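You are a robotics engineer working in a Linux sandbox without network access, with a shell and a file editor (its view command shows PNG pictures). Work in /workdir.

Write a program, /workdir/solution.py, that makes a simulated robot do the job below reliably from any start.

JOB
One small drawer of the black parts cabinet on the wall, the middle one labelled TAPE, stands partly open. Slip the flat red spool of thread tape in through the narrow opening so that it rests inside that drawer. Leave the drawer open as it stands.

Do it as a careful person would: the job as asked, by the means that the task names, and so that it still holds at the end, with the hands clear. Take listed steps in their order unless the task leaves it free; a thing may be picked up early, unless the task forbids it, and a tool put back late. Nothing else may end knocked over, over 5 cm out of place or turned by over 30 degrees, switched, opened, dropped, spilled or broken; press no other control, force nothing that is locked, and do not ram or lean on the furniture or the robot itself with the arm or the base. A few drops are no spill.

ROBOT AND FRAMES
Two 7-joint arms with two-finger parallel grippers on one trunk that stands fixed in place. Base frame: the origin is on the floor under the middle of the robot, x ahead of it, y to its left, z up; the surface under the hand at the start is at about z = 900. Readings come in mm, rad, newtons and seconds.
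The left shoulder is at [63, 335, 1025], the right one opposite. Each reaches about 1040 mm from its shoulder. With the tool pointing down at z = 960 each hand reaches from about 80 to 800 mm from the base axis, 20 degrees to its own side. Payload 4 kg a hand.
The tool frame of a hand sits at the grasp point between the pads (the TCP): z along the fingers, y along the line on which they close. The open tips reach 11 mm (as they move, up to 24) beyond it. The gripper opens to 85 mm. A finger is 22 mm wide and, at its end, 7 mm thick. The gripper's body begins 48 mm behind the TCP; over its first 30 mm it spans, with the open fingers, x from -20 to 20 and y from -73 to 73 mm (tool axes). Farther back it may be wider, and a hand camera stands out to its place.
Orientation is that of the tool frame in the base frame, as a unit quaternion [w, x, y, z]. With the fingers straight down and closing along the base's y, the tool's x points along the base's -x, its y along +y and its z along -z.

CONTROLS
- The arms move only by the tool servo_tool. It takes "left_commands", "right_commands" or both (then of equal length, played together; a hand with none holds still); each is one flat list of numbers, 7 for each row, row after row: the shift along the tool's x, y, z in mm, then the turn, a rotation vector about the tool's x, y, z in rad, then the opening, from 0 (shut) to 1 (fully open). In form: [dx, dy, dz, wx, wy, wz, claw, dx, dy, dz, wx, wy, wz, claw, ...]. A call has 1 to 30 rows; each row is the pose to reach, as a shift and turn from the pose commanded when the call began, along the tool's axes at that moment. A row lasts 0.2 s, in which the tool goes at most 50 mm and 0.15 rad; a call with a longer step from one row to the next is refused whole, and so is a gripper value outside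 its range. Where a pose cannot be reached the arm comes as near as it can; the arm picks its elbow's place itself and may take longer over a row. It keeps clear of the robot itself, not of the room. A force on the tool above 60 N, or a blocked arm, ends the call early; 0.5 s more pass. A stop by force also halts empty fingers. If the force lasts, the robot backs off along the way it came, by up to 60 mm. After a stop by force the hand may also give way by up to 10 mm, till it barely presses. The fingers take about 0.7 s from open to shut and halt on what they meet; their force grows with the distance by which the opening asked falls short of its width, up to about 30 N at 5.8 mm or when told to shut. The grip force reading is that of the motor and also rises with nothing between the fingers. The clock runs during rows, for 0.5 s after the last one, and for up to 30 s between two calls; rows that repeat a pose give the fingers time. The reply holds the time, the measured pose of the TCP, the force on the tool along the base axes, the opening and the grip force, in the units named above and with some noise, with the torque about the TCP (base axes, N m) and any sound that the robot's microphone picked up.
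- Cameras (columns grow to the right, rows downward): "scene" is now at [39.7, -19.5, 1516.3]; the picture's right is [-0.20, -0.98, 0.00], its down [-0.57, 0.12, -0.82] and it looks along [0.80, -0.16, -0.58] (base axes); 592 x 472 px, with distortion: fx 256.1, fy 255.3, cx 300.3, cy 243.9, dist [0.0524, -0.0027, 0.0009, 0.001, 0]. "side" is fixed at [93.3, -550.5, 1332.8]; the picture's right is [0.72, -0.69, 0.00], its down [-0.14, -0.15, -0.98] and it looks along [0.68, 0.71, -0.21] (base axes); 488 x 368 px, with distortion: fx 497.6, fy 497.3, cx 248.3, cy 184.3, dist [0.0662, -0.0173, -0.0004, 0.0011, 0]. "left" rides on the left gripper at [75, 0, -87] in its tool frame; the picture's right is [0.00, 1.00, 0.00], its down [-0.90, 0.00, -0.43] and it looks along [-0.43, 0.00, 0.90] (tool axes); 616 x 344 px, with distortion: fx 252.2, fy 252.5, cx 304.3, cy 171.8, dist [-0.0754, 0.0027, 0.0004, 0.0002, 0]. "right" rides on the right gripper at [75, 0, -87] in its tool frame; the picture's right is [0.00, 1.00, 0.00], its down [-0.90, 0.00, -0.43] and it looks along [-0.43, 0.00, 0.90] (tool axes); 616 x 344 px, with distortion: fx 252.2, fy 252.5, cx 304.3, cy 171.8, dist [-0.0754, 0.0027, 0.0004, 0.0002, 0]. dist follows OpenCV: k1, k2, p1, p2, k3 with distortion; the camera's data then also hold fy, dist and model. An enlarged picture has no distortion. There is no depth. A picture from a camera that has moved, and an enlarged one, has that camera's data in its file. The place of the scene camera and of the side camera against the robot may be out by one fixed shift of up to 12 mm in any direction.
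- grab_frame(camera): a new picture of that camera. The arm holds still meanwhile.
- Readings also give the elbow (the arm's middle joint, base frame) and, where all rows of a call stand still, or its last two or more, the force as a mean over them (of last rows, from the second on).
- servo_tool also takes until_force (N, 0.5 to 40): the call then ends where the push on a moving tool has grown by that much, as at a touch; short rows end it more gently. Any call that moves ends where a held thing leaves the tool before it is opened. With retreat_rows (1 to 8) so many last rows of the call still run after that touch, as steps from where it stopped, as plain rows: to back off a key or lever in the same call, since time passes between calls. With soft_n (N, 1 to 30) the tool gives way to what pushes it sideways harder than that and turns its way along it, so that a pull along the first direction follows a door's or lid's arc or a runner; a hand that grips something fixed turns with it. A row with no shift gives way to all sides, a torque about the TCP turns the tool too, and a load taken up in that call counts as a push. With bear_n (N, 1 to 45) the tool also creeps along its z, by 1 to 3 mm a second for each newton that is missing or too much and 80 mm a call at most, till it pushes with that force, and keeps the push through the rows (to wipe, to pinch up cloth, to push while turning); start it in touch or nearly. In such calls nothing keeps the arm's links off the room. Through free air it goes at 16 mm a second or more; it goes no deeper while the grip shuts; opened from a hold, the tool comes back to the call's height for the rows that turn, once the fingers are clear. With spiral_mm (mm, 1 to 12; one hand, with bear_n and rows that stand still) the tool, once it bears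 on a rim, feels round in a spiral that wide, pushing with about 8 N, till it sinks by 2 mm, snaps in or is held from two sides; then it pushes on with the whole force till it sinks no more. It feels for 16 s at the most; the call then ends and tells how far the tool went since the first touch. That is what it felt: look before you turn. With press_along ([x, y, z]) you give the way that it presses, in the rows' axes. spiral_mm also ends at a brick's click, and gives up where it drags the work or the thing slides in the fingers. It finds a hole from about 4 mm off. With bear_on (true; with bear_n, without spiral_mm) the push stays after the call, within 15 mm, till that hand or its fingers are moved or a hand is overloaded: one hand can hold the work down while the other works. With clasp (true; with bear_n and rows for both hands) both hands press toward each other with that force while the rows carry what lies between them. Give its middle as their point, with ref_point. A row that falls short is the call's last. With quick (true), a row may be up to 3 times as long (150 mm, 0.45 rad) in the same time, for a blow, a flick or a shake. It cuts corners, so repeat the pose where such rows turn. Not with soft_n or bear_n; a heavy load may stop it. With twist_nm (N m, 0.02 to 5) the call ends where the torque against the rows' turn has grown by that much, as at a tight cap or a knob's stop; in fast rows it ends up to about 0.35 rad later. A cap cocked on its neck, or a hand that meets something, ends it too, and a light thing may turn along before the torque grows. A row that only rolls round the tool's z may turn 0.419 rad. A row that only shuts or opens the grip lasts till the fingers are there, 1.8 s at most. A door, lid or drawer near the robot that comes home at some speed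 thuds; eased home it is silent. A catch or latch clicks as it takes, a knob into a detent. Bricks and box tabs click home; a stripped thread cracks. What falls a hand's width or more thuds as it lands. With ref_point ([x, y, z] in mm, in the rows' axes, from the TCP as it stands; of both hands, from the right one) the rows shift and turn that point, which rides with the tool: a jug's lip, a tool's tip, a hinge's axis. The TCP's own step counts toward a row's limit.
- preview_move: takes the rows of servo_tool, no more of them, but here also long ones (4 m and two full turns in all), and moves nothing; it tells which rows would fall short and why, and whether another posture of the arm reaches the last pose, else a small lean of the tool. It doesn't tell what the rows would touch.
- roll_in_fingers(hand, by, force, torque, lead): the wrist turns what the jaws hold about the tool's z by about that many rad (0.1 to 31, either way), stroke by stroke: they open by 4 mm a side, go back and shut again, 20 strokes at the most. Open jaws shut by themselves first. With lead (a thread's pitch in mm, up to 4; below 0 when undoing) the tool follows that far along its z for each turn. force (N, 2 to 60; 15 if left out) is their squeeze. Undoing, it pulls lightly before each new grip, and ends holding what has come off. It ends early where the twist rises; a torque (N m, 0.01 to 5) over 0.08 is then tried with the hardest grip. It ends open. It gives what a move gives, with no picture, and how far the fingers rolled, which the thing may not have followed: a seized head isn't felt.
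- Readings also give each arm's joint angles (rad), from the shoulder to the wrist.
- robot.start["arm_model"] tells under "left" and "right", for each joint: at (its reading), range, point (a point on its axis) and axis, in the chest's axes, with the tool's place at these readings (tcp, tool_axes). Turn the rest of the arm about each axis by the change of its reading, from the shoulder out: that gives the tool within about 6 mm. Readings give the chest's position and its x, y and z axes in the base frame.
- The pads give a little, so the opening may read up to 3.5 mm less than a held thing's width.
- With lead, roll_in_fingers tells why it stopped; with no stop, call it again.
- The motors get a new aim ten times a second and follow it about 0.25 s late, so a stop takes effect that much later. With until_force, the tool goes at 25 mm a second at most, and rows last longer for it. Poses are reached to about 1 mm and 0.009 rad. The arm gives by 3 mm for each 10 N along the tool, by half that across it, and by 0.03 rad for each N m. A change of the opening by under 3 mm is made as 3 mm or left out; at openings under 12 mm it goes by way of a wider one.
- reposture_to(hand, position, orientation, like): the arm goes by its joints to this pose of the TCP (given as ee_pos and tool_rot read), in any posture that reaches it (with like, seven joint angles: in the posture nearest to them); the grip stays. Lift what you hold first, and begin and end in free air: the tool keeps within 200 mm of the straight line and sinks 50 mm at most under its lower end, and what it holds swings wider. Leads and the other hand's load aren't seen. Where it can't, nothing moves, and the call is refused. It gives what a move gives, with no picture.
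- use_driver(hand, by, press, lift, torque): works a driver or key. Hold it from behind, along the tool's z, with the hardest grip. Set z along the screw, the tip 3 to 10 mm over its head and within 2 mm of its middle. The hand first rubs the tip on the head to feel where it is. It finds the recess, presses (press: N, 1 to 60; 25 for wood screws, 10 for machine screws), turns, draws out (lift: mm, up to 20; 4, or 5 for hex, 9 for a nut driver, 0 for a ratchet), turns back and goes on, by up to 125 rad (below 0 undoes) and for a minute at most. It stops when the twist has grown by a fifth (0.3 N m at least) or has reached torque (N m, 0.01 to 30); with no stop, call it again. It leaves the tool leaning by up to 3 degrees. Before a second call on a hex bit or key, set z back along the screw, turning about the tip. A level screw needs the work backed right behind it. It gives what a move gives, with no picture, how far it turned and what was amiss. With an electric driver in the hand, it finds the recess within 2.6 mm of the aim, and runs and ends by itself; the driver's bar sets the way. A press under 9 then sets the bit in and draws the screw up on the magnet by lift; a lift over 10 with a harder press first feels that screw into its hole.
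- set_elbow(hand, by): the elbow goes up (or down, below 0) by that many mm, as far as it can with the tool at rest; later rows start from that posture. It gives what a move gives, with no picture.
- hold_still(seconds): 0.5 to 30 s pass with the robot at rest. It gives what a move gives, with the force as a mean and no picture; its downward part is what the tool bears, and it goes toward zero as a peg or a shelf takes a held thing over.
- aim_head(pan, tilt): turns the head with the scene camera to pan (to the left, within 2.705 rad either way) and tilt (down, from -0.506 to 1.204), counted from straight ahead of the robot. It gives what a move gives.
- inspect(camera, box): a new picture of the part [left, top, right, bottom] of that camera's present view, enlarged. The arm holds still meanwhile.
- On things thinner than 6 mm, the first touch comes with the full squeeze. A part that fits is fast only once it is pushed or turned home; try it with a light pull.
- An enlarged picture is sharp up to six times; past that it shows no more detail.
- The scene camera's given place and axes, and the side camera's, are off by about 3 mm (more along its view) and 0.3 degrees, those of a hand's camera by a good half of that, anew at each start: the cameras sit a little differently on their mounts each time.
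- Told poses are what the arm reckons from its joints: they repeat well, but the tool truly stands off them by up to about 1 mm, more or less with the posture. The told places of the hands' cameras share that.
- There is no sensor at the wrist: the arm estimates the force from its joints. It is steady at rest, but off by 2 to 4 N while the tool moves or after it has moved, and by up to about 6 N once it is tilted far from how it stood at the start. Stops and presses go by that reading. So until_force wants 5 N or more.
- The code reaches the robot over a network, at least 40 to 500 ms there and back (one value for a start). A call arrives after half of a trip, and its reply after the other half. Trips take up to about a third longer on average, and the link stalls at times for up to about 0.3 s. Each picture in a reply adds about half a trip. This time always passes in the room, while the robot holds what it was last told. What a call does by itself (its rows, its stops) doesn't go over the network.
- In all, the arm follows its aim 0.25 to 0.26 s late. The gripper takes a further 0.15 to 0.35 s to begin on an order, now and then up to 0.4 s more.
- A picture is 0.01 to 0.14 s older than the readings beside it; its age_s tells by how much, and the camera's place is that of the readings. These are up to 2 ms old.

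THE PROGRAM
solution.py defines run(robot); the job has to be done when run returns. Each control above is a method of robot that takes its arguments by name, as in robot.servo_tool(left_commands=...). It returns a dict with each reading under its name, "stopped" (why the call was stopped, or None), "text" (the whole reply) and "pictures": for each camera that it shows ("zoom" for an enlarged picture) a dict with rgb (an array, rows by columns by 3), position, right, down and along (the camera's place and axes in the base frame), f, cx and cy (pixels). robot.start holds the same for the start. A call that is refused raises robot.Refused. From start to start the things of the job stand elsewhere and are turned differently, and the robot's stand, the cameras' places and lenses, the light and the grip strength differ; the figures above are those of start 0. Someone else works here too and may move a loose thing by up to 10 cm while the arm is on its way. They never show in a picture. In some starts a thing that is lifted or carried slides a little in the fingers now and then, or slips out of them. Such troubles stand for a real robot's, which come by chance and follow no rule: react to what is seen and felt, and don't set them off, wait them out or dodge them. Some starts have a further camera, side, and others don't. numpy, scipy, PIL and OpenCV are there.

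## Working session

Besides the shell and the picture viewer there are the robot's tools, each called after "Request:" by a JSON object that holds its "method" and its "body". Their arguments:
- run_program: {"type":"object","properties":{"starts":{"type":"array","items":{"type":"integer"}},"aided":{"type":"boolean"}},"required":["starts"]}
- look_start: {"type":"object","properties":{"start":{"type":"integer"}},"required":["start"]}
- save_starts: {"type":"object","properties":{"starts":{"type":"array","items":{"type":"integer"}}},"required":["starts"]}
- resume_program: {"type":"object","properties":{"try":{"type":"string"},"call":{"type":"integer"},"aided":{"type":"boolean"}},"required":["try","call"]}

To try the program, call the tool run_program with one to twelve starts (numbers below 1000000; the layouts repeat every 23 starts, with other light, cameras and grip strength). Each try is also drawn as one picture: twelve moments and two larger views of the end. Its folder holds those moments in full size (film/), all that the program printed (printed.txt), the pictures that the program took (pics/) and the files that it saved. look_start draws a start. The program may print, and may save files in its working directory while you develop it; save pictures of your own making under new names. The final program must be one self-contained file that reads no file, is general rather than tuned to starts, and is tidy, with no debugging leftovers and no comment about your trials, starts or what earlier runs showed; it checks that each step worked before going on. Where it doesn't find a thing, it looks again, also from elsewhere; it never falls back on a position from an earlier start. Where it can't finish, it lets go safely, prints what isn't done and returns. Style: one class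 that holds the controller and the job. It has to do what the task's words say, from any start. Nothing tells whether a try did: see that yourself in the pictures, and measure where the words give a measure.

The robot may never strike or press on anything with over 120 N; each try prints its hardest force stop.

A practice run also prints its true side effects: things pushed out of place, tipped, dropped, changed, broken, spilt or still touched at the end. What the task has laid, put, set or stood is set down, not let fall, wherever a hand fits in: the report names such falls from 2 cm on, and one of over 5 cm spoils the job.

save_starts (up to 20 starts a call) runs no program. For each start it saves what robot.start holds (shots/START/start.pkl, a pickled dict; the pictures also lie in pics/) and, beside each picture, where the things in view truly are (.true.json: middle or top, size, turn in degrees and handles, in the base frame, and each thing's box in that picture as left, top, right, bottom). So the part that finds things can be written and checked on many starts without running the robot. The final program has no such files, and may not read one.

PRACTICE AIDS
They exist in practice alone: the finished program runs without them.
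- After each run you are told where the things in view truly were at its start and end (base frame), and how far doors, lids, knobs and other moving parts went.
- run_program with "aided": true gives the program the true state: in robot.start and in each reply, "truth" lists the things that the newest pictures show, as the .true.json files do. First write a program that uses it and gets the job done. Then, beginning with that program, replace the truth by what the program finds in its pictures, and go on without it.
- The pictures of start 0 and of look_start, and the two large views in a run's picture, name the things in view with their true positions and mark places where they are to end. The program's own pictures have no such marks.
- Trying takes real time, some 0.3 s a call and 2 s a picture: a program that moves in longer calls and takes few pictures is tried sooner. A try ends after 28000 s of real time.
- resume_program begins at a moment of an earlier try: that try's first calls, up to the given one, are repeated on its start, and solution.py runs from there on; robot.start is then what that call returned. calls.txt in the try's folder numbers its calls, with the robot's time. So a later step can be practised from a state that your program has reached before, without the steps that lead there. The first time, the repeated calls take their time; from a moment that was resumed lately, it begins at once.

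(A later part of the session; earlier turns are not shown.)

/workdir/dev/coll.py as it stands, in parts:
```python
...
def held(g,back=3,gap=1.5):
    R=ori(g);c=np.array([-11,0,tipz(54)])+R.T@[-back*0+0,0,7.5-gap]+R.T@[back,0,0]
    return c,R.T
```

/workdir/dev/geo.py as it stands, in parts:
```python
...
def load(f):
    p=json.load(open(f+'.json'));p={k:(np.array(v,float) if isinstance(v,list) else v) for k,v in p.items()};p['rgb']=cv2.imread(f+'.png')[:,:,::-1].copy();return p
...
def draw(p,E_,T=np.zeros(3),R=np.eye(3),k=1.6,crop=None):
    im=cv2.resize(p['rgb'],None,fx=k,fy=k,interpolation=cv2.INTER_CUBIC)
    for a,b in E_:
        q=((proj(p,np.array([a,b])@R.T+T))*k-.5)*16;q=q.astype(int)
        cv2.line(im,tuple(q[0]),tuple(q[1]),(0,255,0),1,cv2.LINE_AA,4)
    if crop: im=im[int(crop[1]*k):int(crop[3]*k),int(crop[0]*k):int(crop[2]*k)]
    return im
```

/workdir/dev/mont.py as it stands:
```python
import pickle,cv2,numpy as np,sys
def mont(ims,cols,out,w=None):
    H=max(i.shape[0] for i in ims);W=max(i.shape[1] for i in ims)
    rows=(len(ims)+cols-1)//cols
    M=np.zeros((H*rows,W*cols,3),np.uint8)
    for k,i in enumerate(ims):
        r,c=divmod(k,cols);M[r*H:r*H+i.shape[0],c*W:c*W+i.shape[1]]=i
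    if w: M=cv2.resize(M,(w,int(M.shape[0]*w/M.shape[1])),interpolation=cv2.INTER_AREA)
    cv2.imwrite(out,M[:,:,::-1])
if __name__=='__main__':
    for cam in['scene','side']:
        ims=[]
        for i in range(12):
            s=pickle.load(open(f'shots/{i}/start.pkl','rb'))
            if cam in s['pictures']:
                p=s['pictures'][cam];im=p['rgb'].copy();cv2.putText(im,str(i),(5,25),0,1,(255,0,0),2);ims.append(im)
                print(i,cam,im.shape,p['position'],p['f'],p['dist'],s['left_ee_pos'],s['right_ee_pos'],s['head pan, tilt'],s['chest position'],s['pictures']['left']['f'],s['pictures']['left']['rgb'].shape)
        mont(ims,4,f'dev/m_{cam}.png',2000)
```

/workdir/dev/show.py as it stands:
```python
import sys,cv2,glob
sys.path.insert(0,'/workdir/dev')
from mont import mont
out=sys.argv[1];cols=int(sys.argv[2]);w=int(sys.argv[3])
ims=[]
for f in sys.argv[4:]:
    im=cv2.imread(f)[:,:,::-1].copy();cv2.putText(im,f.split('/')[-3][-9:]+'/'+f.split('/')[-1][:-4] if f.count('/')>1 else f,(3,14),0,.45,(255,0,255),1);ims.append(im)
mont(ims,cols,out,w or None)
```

```bash
cd /workdir; head -8 runs/005_start6/printed.txt; python3 dev/show.py dev/a.png 4 2000 $(ls runs/005_start6/pics/*.png | tail -n +5 | grep -v side)
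```

```text
left at [ 329.3  280.  1280. ] err 0.7 0.002 None [0.244, -0.016, 0.065, 1.11, 0.0, 2.046, 2.962] [55.0, 336.9, 1445.9] [0.2, -0.8, -1.1] 85.2
right at [ 450.7 -149.9 1260.1] err 0.7 0.005 None [0.531, 0.101, -0.033, 1.121, 0.185, 1.621, 1.042] [99.1, -313.2, 1443.3] [-0.1, -1.5, -0.2] 85.2
right at [ 550.1 -100.6 1199.4] err 0.9 0.006 None [0.604, 0.138, 0.056, 1.396, 0.234, 1.042, -0.429] [111.0, -302.0, 1441.9] [-1.3, -0.1, -0.4] 85.2
right at [ 654.9   -1.4 1014.4] err 0.7 0.005 None [0.599, 0.784, 0.087, 0.817, 0.077, 1.321, -0.552] [307.9, -167.1, 1323.0] [0.3, -1.4, -0.3] 68.0
right at [654.9  -1.9 950. ] err 0.7 0.006 None [0.599, 0.803, 0.086, 0.984, 0.075, 1.133, -0.576] [313.0, -163.0, 1317.0] [0.0, -0.9, -0.2] 68.4
right at [655.8  -2.  924.2] err 0.6 0.008 None [0.606, 0.819, 0.091, 1.038, 0.082, 1.058, -0.586] [316.1, -159.1, 1311.8] [-0.1, -0.8, -0.1] 68.4
right at [654.7  -1.9 924.2] err 0.5 0.005 None [0.606, 0.824, 0.089, 1.028, 0.082, 1.072, -0.581] [317.1, -158.9, 1310.1] [0.1, -0.5, -0.5] 54.0
54.0 25.4
```

View /workdir/dev/a.png

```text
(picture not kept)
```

```bash
cd /workdir; cat > dev/t5.py <<'E'
from geo import *
from mont import mont
import pickle
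from scipy.spatial.transform import Rotation as Rot
np.set_printoptions(precision=2,suppress=True,linewidth=200)
ims=[]
for i in range(12):
    s=pickle.load(open(f'shots/{i}/start.pkl','rb'))
    for h in('right',):
        p=s['pictures'][h];q=s[h+'_tool_rot'];R=Rot.from_quat([*q[1:],q[0]]).as_matrix();P=np.array(s[h+'_ee_pos'])
        print(i,h,R.T@(p['position']-P),(R.T@p['along']).round(4)*100,(R.T@p['right']).round(4)*100,p['f'],p['cx'],p['cy'])
        w=s[h+'_opening']/2
        E_=[(np.array(a)*[1,k,1],np.array(b)*[1,k,1]) for k in(1,-1) for a,b in(((11,w,11),(-11,w,11)),((11,w,11),(11,w+7.5,11)),((-11,w,11),(-11,w,-26.5)))]
        ims.append(np.hstack([draw(p,E_,P,R,k=3,crop=(165,195,235,305)),draw(p,E_,P,R,k=3,crop=(375,195,445,305))]))
mont(ims,4,'dev/a.png')
E
python3 dev/t5.py
```

```text
0 right [ 75.13   0.75 -86.85] [-43.08  -0.15  90.25] [  0.06 100.     0.19] 252.2 304.3 171.8
1 right [ 75.5   -0.33 -86.9 ] [-42.97  -0.18  90.3 ] [ -0.03 100.     0.19] 252.2 304.3 171.8
2 right [ 74.65   0.77 -86.9 ] [-42.81  -0.1   90.37] [  0.   100.     0.11] 252.2 304.3 171.8
3 right [ 74.67   0.25 -86.45] [-43.16   0.03  90.21] [  0.05 100.    -0.  ] 252.2 304.3 171.8
4 right [ 75.23  -0.33 -86.95] [-42.95  -0.07  90.32] [ -0.06 100.     0.04] 252.2 304.3 171.8
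5 right [ 74.93  -0.6  -86.85] [-43.07  -0.16  90.26] [ -0.16 100.     0.11] 252.2 304.3 171.8
6 right [ 75.3   0.1 -86.7] [-43.04  -0.15  90.26] [ -0.04 100.     0.15] 252.2 304.3 171.8
7 right [ 74.8  -0.4 -86.6] [-43.12  -0.01  90.23] [ -0.08 100.    -0.03] 252.2 304.3 171.8
8 right [ 74.4   -0.37 -86.6 ] [-43.02  -0.08  90.28] [  0.06 100.     0.12] 252.2 304.3 171.8
9 right [ 75.12   0.63 -86.55] [-43.01   0.07  90.29] [  0.   100.    -0.07] 252.2 304.3 171.8
10 right [ 75.3  -0.3 -86.7] [-43.12   0.01  90.23] [ -0.09 100.    -0.06] 252.2 304.3 171.8
11 right [ 74.9   0.5 -86.4] [-42.96   0.06  90.3 ] [ -0.05 100.    -0.08] 252.2 304.3 171.8
```

View /workdir/dev/a.png

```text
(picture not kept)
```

```bash
cd /workdir; cat > dev/main.py <<'E'
"""Lay the red spool of thread tape in the part-open TAPE drawer of the wall cabinet.

The hand grips the spool across its diameter, reaches over the drawer's tall front at a
slant, and lets go as near the drawer's floor as its reach and its own shape allow.

Lengths are in mm, angles in degrees unless named otherwise. A pose is (position, axes).
The cabinet frame has its origin in the cabinet's face, at the middle of the TAPE
drawer's floor, with x into the cabinet and z up.
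"""
import itertools

import cv2
import numpy as np
from scipy.ndimage import map_coordinates
from scipy.optimize import least_squares
from scipy.spatial import cKDTree
from scipy.spatial.transform import Rotation

UP = np.array([0.0, 0.0, 1.0])
COUNTER_Z = 900.0

SPOOL_RADIUS = 27.0
SPOOL_HALF = 7.5                    # half of its thickness
HOLE_RADIUS = 12.5

CABINET_HALF_WIDTH = 215.0
CABINET_BOTTOM, CABINET_TOP = -82.0, 142.0
DRAWER_PITCH = (140.0, 72.0)        # from drawer to drawer: sideways, upward
DRAWER_DEPTH = 165.0
DRAWER_HALF_WIDTH = 62.0            # inside
DRAWER_TRAVEL = 115.0
FRONT_HALF_WIDTH = 67.0
FRONT_HEIGHT = 61.5
SIDE_HEIGHT = 36.0
KNOB_Z, KNOB_RADIUS, KNOB_LENGTH = 26.5, 12.0, 24.0
LABEL_Z = 51.0
LABEL_HALF = (30.0, 6.5)

CAMERA_IN_TOOL = np.array([75.0, 0.0, -87.0])
CAMERA_TILT = 25.5                  # of the hand camera, toward the fingers
PAD_HALF = 11.0
FULL_OPENING = 85.0
APPROACH_OPENING, HOLD_OPENING, RELEASE_OPENING = 67.0, 45.0, 61.0

STEEPEST_GRASP = 85
DRAWER_MARGIN = 3.5                 # kept between the hand and the drawer
GENTLE_GAP = 19.0                   # under the spool at release; over it, grip anew
LARGEST_GAP = 35.0
ATTEMPTS = 12


class SpoolJob:
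    """Controls the robot and does the job. RuntimeError means that it can't go on."""

    def __init__(self, robot):
        self.robot = robot
        self.state = dict(robot.start)
        self.hand = "right"
        self.opening = FULL_OPENING
        self.home = None                    # pose of the working hand, out of the way
        self.camera_error = np.zeros(3)     # of the working hand's camera, in its own axes
        self.cabinet = None                 # pose of the cabinet frame
        self.drawer_out = DRAWER_TRAVEL     # how far the drawer stands open
        self.held = None                    # the spool's middle and axis in the tool frame
        self.rest_spot = None               # free place where the spool can be laid down
        self.regrips = 0

    # ------------------------------------------------------------------ geometry

    @staticmethod
    def unit(v):
        return v / np.linalg.norm(v, axis=-1, keepdims=True)

    @staticmethod
    def turn(axis, angle):
        return Rotation.from_euler(axis, angle, degrees=True).as_matrix()

    def tool_axes(self, pitch, yaw, roll=0.0):
        """Fingers toward yaw and pitch below level, with the camera on top."""
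        level = np.array([[0.0, 0.0, 1.0], [0.0, -1.0, 0.0], [1.0, 0.0, 0.0]])
        return self.turn("ZYX", [yaw, pitch, roll]) @ level

    @staticmethod
    def between(a, b, share):
        turn = Rotation.from_matrix(a[1].T @ b[1]).as_rotvec()
        return a[0] + share * (b[0] - a[0]), a[1] @ Rotation.from_rotvec(share * turn).as_matrix()

    @staticmethod
    def backed(pose, distance):
        return pose[0] - distance * pose[1][:, 2], pose[1]

    @staticmethod
    def placed(points, pose):
        return np.asarray(points, float) @ pose[1].T + pose[0]

    @staticmethod
    def local(points, pose):
        return (points - pose[0]) @ pose[1]

    def axes_about(self, axis):
        side = self.unit(np.cross(axis, np.eye(3)[np.argmin(np.abs(axis))]))
        return np.column_stack([side, np.cross(axis, side), axis])

    @staticmethod
    def rings(radius, levels, count=60):
        angles = np.linspace(0, 2 * np.pi, count, endpoint=False)
        return np.array([[radius * np.cos(a), radius * np.sin(a), z]
                         for z in levels for a in angles])

    @staticmethod
    def box_edges(low, high):
        ticks = [np.linspace(a, b, int((b - a) / 3) + 2) for a, b in zip(low, high)]
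        grid = np.stack(np.meshgrid(*ticks), -1).reshape(-1, 3)
        return grid[((grid == low) | (grid == high)).sum(1) >= 2]

    def link_edges(self, a, b, half_width):
        """Outline of a finger link that runs from (y, z) = a to b."""
        spine = np.linspace([0, *a], [0, *b], 14)
        ends = self.rings(6.5, (-half_width, half_width), 6)[:, [2, 0, 1]]
        return (spine[:, None] + ends).reshape(-1, 3)

    @staticmethod
    def tip_reach(opening):
        """How far the fingertips reach beyond the TCP; they swing on 57 mm links."""
        return np.sqrt(57.15 ** 2 - (opening / 2 - 5) ** 2) - 32.1

    def hand_points(self, opening):
        """Points that outline fingers, gripper, cameras and wrist, in the tool frame."""
        pad, tip = opening / 2, self.tip_reach(opening)
        knuckle = (62.0, -87.6 + 0.33 * (FULL_OPENING - opening))
        finger = np.vstack([
            self.box_edges((-PAD_HALF, pad, tip - 37.5), (PAD_HALF, pad + 7.5, tip)),
            self.box_edges((-7.5, pad + 7.5, tip - 45), (7.5, pad + 13, tip - 7)),
            self.link_edges((12.7, -77), (pad + 7.7, tip - 45), 19.5),
            self.link_edges(knuckle, (pad + 25.5, tip - 51), 15)])
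        return np.vstack([
            finger, finger * [1, -1, 1],
            self.box_edges((-19, -25, -84), (19, 25, -63)),
            self.box_edges((-27, -18, -90), (27, 18, -82)),
            self.box_edges((-51, -18.5, -121), (-30, 18.5, -84)),
            self.box_edges((62, -14, -118), (100, 14, -81)),
            self.box_edges((30, -47, -162), (82, 47, -135)),
            self.rings(38, (-103, -120, -140), 30),
            self.rings(48, range(-350, -160, 20), 20)])

    def spool_points(self, middle, axis):
        rims = self.rings(SPOOL_RADIUS, (-SPOOL_HALF, 0, SPOOL_HALF))
        return self.placed(rims, (middle, self.axes_about(axis)))

    def moving_points(self, opening):
        """The hand with what it holds."""
        load = [self.spool_points(*self.held)] if self.held else []
        return np.vstack([self.hand_points(opening)] + load)

    def drawer_boxes(self):
        """Front, side walls and knob of the open drawer, in the cabinet frame."""
        front, inner = -self.drawer_out, DRAWER_HALF_WIDTH
        return np.array([
            [(front - 0.5, -FRONT_HALF_WIDTH, -4), (front + 3, FRONT_HALF_WIDTH, FRONT_HEIGHT)],
            [(front, inner, -4), (0, inner + 3, SIDE_HEIGHT)],
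            [(front, -inner - 3, -4), (0, -inner, SIDE_HEIGHT)],
            self.knob_box(front, 0, 0)])

    @staticmethod
    def knob_box(x, column, row):
        middle = np.array([x, column * DRAWER_PITCH[0], row * DRAWER_PITCH[1] + KNOB_Z])
        return [middle - (KNOB_LENGTH, KNOB_RADIUS, KNOB_RADIUS),
                middle + (0, KNOB_RADIUS, KNOB_RADIUS)]

    def clearance(self, points):
        """Least distance from these points to the cabinet, its drawer and what stands on it."""
        half, depth, above = CABINET_HALF_WIDTH, DRAWER_DEPTH + 10, CABINET_TOP + 300
        boxes = np.vstack([self.drawer_boxes(), [
            [(-self.drawer_out, -DRAWER_HALF_WIDTH, -8), (0, DRAWER_HALF_WIDTH, -6)],
            [(0, -half, FRONT_HEIGHT + 1.5), (depth, half, above)],
            [(0, -half, CABINET_BOTTOM), (depth, half, -6)],
            [(0, FRONT_HALF_WIDTH, -6), (depth, half, above)],
            [(0, -half, -6), (depth, -FRONT_HALF_WIDTH, above)]],
            [self.knob_box(0, *cell) for cell in self.shut_drawers()]])
        points = self.local(points, self.cabinet)
        apart = np.maximum(boxes[:, 0] - points.max(0), points.min(0) - boxes[:, 1]).max(1)
        least = 60.0
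        for low, high in boxes[apart < least]:
            outside = np.maximum(np.maximum(low - points, points - high), 0)
            least = min(least, np.sqrt(np.einsum("ij,ij->i", outside, outside).min()))
        return least

    def path_clearance(self, poses, points, spacing):
        least = np.inf
        for a, b in zip(poses, poses[1:]):
            for share in np.linspace(0, 1, int(np.linalg.norm(b[0] - a[0]) / spacing) + 3):
                least = min(least, self.clearance(self.placed(points, self.between(a, b, share))))
        return least

    @staticmethod
    def shut_drawers():
        return [cell for cell in itertools.product((-1, 0, 1), repeat=2) if cell != (0, 0)]

    def shoulder(self, hand):
        chest = np.array(self.state["chest position"]), np.array(self.state["chest axes"]).T
        return self.placed(self.robot.start["arm_model"][hand]["point"][1], chest)

    def heading(self, point):
        way = point - self.shoulder(self.hand)
        return np.degrees(np.arctan2(way[1], way[0]))

    def reachable(self, pose, spare=12.0):
        """Whether the wrist stays that much short of the outstretched arm's length."""
        model = self.robot.start["arm_model"][self.hand]
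        joints = np.array([model["point"][1], model["point"][3], model["point"][5], model["tcp"]])
        upper_arm, forearm, hand = np.linalg.norm(np.diff(joints, axis=0), axis=1)
        wrist = self.backed(pose, hand)[0]
        return np.linalg.norm(wrist - self.shoulder(self.hand)) <= upper_arm + forearm - spare

    # ------------------------------------------------------------------ control

    def pose(self, hand=None):
        hand = hand or self.hand
        w, x, y, z = self.state[hand + "_tool_rot"]
        return np.array(self.state[hand + "_ee_pos"]), Rotation.from_quat([x, y, z, w]).as_matrix()

    def servo(self, steps, hand=None, **options):
        rows = [float(v) for step in steps for v in (*step, self.opening / FULL_OPENING)]
        options[(hand or self.hand) + "_commands"] = rows
        self.state.update(self.robot.servo_tool(**options))

    def move(self, goal, step=35.0, guard=None, hand=None):
        """Go straight to a pose, step mm a row. Tells whether the hand got there."""
        start = self.pose(hand)
        shift = self.local(goal[0], start)
        turn = Rotation.from_matrix(start[1].T @ goal[1]).as_rotvec()
        count = int(max(np.linalg.norm(shift) / step, np.linalg.norm(turn) / 0.12)) + 1
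        if count > 27:
            return (self.move(self.between(start, goal, 0.5), step, guard, hand)
                    and self.move(goal, step, guard, hand))
        shares = np.minimum((np.arange(count + 2) + 0.5) / count, 1)
        self.servo(np.outer(shares, [*shift, *turn]), hand,
                   **({"until_force": guard} if guard else {}))
        position, axes = self.pose(hand)
        return (not self.state["stopped"] and np.linalg.norm(position - goal[0]) < 4
                and Rotation.from_matrix(axes.T @ goal[1]).magnitude() < 0.04)

    def travel(self, goal):
        """Go to a pose through free air, drawing back from the cabinet as far as needed."""
        start, points = self.pose(), self.moving_points(self.opening)[::3]
        at_ends = min(self.clearance(self.placed(points, pose)) for pose in (start, goal))
        into = self.cabinet[1][:, 0]
        depths = [pose[0] @ into for pose in (start, goal)]
        for back in range(0, 400, 30):
            limit = max(depths) - back
            detour = [(pose[0] - (depth - limit) * into, pose[1])
                      for pose, depth in zip((start, goal), depths) if depth > limit + 1]
            if self.path_clearance([start, *detour, goal], points, 15) >= min(25, 0.8 * at_ends):
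                return all(self.move(pose) for pose in (*detour, goal))
        return False

    def grip(self, opening):
        self.opening = opening
        self.servo(np.zeros((5, 6)))

    def grips_spool(self):
        return abs(self.state[self.hand + "_opening"] - 2 * SPOOL_RADIUS + 1) < 4.5

    # ------------------------------------------------------------------ pictures

    def corrected(self, picture):
        position = picture["position"] + self.camera_axes(picture) @ self.camera_error
        return dict(picture, position=position)

    def look(self, camera=None):
        camera = camera or self.hand
        picture = self.robot.grab_frame(camera=camera)["pictures"][camera]
        return self.corrected(picture) if camera == self.hand else picture

    def look_closely(self, picture, middle):
        """An enlarged picture of the spool that the hand's camera shows at middle."""
        size = np.array(picture["rgb"].shape[1::-1], float)
        radius = picture["f"] * SPOOL_RADIUS / ((middle - picture["position"]) @ picture["along"])
        half = size * np.clip(1.45 * radius / size[1], 0.1, 0.45)
        centre = np.clip(self.project(picture, middle), half, size - half)
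        box = [float(v) for v in (*(centre - half), *(centre + half))]
        return self.corrected(self.robot.inspect(camera=self.hand, box=box)["pictures"]["zoom"])

    @staticmethod
    def camera_axes(picture):
        return np.column_stack([picture["right"], picture["down"], picture["along"]])

    @staticmethod
    def lens(picture):
        matrix = np.array([[picture["f"], 0, picture["cx"]],
                           [0, picture.get("fy", picture["f"]), picture["cy"]], [0, 0, 1]])
        return matrix, np.asarray(picture.get("dist", np.zeros(5)), float)

    def project(self, picture, points):
        matrix, (k1, k2, p1, p2, k3) = self.lens(picture)
        seen = self.local(points, (picture["position"], self.camera_axes(picture)))
        x, y = (np.clip(seen[..., i] / np.maximum(seen[..., 2], 1), -2, 2) for i in (0, 1))
        r2 = x * x + y * y
        scale = 1 + r2 * (k1 + r2 * (k2 + r2 * k3)) + 2 * p1 * y + 2 * p2 * x
        bent = np.stack([x * scale + p2 * r2, y * scale + p1 * r2], -1)
        return bent * np.diag(matrix)[:2] + matrix[:2, 2]

    def rays(self, picture, pixels):
        pixels = np.asarray(pixels, float).reshape(-1, 1, 2)
        flat = cv2.undistortPoints(pixels, *self.lens(picture))[:, 0]
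        return self.unit(np.column_stack([flat, np.ones(len(flat))]) @ self.camera_axes(picture).T)

    @staticmethod
    def grey(picture):
        return picture["rgb"].astype(np.float32).mean(2)

    @staticmethod
    def sample(image, pixels, **options):
        return map_coordinates(image, [pixels[..., 1], pixels[..., 0]], order=1, **options)

    def calibrate_camera(self):
        """Find how the hand's camera sits on its mount from the edges of the open pads."""
        self.camera_error = np.zeros(3)
        picture = self.look()
        pad, tip = self.state[self.hand + "_opening"] / 2, self.tip_reach(FULL_OPENING)
        corner = (PAD_HALF - 1.1, tip - 1.1)
        edges = [((corner[0], pad + 2.5, corner[1]), (corner[0], pad + 6, corner[1]), (1, 0, 0)),
                 ((6, pad, tip), (-6, pad, tip), (0, -1, 0)),
                 ((-PAD_HALF, pad, tip - 7), (-PAD_HALF, pad, tip - 30), (0, -1, 0))]
        edges = np.array([np.array(edge) * [1, side, 1] for edge in edges for side in (1, -1)])
        points = np.linspace(edges[:, 0], edges[:, 1], 8, axis=1)
        grey = cv2.GaussianBlur(self.grey(picture), (0, 0), 0.7)

        def outline(error, outward=0.0):
            shifted = self.placed(points + outward * edges[:, 2:], self.pose())
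            return self.project(picture, shifted - self.camera_axes(picture) @ error)

        error = np.zeros(3)
        for span in (10, 5, 3):
            pixels = outline(error)
            normals = self.unit(pixels[:, -1:] - pixels[:, :1])[..., ::-1] * [1, -1]
            normals = normals * np.sign(((outline(error, 1) - pixels) * normals).sum(-1))[..., None]
            offsets = np.arange(-span, span, 0.1)
            line = pixels + offsets[:, None, None, None] * normals
            rise = self.sample(grey, line + 0.75 * normals) - self.sample(grey, line - 0.75 * normals)
            found = pixels + offsets[rise.argmax(0)][..., None] * normals
            fit = least_squares(lambda e: ((outline(e) - found) * normals).sum(-1).ravel(),
                                error, loss="soft_l1", f_scale=0.3)
            error = fit.x
        if np.percentile(np.abs(fit.fun), 80) > 0.8 or np.linalg.norm(error) > 12:
            return False
        self.camera_error = error
        return True

    # ------------------------------------------------------------------ the cabinet

    @staticmethod
    def face_grid(half_width, low, high, step):
        """Points of a cabinet's face, laid out as a picture taken from straight ahead."""
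        y, z = np.meshgrid(np.arange(half_width, -half_width - step / 2, -step),
                           np.arange(high, low - step / 2, -step))
        return np.stack([np.zeros_like(y), y, z], -1)

    def cabinet_pattern(self, step):
        """The look of the cabinet's face: black frame, grey fronts, light labels and knobs."""
        grid = self.face_grid(CABINET_HALF_WIDTH + 10, CABINET_BOTTOM, CABINET_TOP + 10, 1.0)
        y, z = np.abs(grid[..., 1]), grid[..., 2]
        across = np.abs((y + DRAWER_PITCH[0] / 2) % DRAWER_PITCH[0] - DRAWER_PITCH[0] / 2)
        height = (z + 4) % DRAWER_PITCH[1] - 4
        pattern = np.full(y.shape, 0.1, np.float32)
        pattern[(across < FRONT_HALF_WIDTH - 2) & (height < FRONT_HEIGHT)] = 0.3
        pattern[(across < FRONT_HALF_WIDTH - 2) & (height < SIDE_HEIGHT)] = 0.45
        pattern[(across < LABEL_HALF[0]) & (np.abs(height - LABEL_Z) < LABEL_HALF[1])] = 0.7
        pattern[np.hypot(across, height - KNOB_Z + KNOB_LENGTH / 2) < KNOB_RADIUS] = 0.7
        pattern[z > CABINET_TOP - 8] = 0.1
        pattern[y > CABINET_HALF_WIDTH] = 0.4
        pattern = cv2.GaussianBlur(pattern, (0, 0), 0.6 * step)
        return pattern[::step, ::step].copy(), grid[0, 0]

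    def match_cabinet(self, picture, faces, half_width, half_height, step):
        """Seek the cabinet in each of these planes. Returns the best score and pose."""
        def detail(image):
            return image - cv2.GaussianBlur(image, (0, 0), 25 / step)

        pattern, corner = self.cabinet_pattern(step)
        pattern, grey = detail(pattern), self.grey(picture)
        grid = self.face_grid(half_width, -half_height, half_height, step)
        best = (-1.0, None)
        for face in faces:
            points = self.placed(grid, face)
            flat = self.sample(grey, self.project(picture, points), mode="mirror")
            scores = cv2.matchTemplate(detail(flat), pattern, cv2.TM_CCOEFF_NORMED)
            _, score, _, (column, row) = cv2.minMaxLoc(scores)
            if score > best[0]:
                best = score, (points[row, column] - face[1] @ corner, face[1])
        return best

    def refine_cabinet(self, picture, rough):
        faces = [(self.placed([depth, 0, 30], rough), rough[1] @ self.turn("z", yaw))
                 for depth in range(-64, 65, 8) for yaw in range(-9, 10, 3)]
        return self.match_cabinet(picture, faces, 300.0, 200.0, 3)

    def find_cabinet(self):
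        """Roughly, with the head's camera."""
        for pan, tilt in ((0.0, 0.5), (0.45, 0.4), (-0.45, 0.4), (0.0, 0.2)):
            self.robot.aim_head(pan=pan, tilt=tilt)
            picture = self.look("scene")
            faces = [(self.turn("z", yaw) @ [distance, 0, COUNTER_Z + 250], self.turn("z", yaw))
                     for distance in np.geomspace(600, 1250, 24) for yaw in range(-30, 31, 10)]
            _, rough = self.match_cabinet(picture, faces, 750.0, 300.0, 6)
            score, pose = self.refine_cabinet(picture, rough)
            if score > 0.45:
                self.cabinet = pose
                return
        raise RuntimeError("the parts cabinet was not found")

    def find_label(self, picture, cabinet, middle):
        """The pixel at the middle of a shut drawer's label that is expected at middle."""
        step = 0.4
        points = self.placed(self.face_grid(50, -22, 22, step) + middle, cabinet)
        flat = self.sample(self.grey(picture), self.project(picture, points))
        flat = cv2.morphologyEx(flat, cv2.MORPH_CLOSE, np.ones((1, 31), np.uint8))
        size = np.array(LABEL_HALF) + 2.3
        grid = self.face_grid(size[0], -size[1], size[1], step)
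        pattern = np.clip((LABEL_HALF - np.abs(grid[..., 1:])).min(-1), -0.8, 0.8)
        scores = cv2.matchTemplate(flat, pattern.astype(np.float32), cv2.TM_CCOEFF_NORMED)
        _, score, _, (column, row) = cv2.minMaxLoc(scores)
        if score < 0.6:
            return None
        return self.project(picture, points[row, column] - cabinet[1] @ grid[0, 0])

    def fit_cabinet(self, picture, cabinet):
        """The cabinet's pose from the labels of its shut drawers, or None."""
        def pose_of(v):
            return cabinet[0] + v[:3], cabinet[1] @ self.turn("z", v[3])

        labels = np.array([[0, column * DRAWER_PITCH[0], row * DRAWER_PITCH[1] + LABEL_Z]
                           for column, row in self.shut_drawers()])
        for _ in range(2):
            pixels = [self.find_label(picture, cabinet, label) for label in labels]
            seen = labels[[pixel is not None for pixel in pixels]]
            pixels = np.array([pixel for pixel in pixels if pixel is not None])
            if len(seen) < 5:
                return None
            fit = least_squares(
                lambda v: (self.project(picture, self.placed(seen, pose_of(v))) - pixels).ravel(),
                np.zeros(4), loss="soft_l1", f_scale=0.4)
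            cabinet = pose_of(fit.x)
        agreeing = np.linalg.norm(fit.fun.reshape(-1, 2), axis=1) < 1.5
        return cabinet if agreeing.sum() >= 5 else None

    def fit_drawer(self, picture):
        """How far the drawer stands open, from the lettering of its label, or None."""
        step = 0.4
        grid = self.face_grid(24, LABEL_Z - 6.4, LABEL_Z + 6.4, step)
        letters = np.clip(((16.5, 4.0) - np.abs(grid[..., 1:] - (0, LABEL_Z))).min(-1), -0.7, 0.7)
        letters -= letters.mean()
        red = picture["rgb"][..., 0].astype(np.float32) + 1
        ink = 1 - red / cv2.morphologyEx(red, cv2.MORPH_CLOSE, np.ones((1, 21), np.uint8))
        outs = np.arange(30, DRAWER_TRAVEL + 8, 0.25)
        scores = [np.mean(letters * self.sample(ink, self.project(
            picture, self.placed(grid - (out, 0, 0), self.cabinet)))) for out in outs]
        return float(outs[np.argmax(scores)]) if max(scores) > 0.03 else None

    def cabinet_view(self, distance, aside=0.0):
        """A pose from which the hand's camera sees all labels and into the drawer."""
        camera = self.placed([-distance, aside, 135 + 0.36 * distance], self.cabinet)
        into = self.cabinet[1][:, 0]
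        facing = np.degrees(np.arctan2(into[1], into[0]))
        axes = self.tool_axes(25, facing + 0.3 * (self.heading(self.cabinet[0]) - facing))
        return camera - axes @ CAMERA_IN_TOOL, axes

    def measure_cabinet(self):
        """Exactly, with the hand's camera: two views in a row have to agree."""
        last = None
        for view in ((300, 0), (250, 0), (270, -35), (270, 35), (330, 0), (240, 0)):
            self.travel(self.cabinet_view(*view))
            picture = self.look()
            pose = (self.fit_cabinet(picture, self.cabinet)
                    or self.fit_cabinet(picture, self.refine_cabinet(picture, self.cabinet)[1]))
            if pose is None:
                continue
            self.cabinet = pose
            out = self.fit_drawer(picture)
            if out is None:
                continue
            reading = np.array([*pose[0], out])
            if last is not None and np.abs(reading - last).max() < 3:
                self.drawer_out = out
                return
            last = reading
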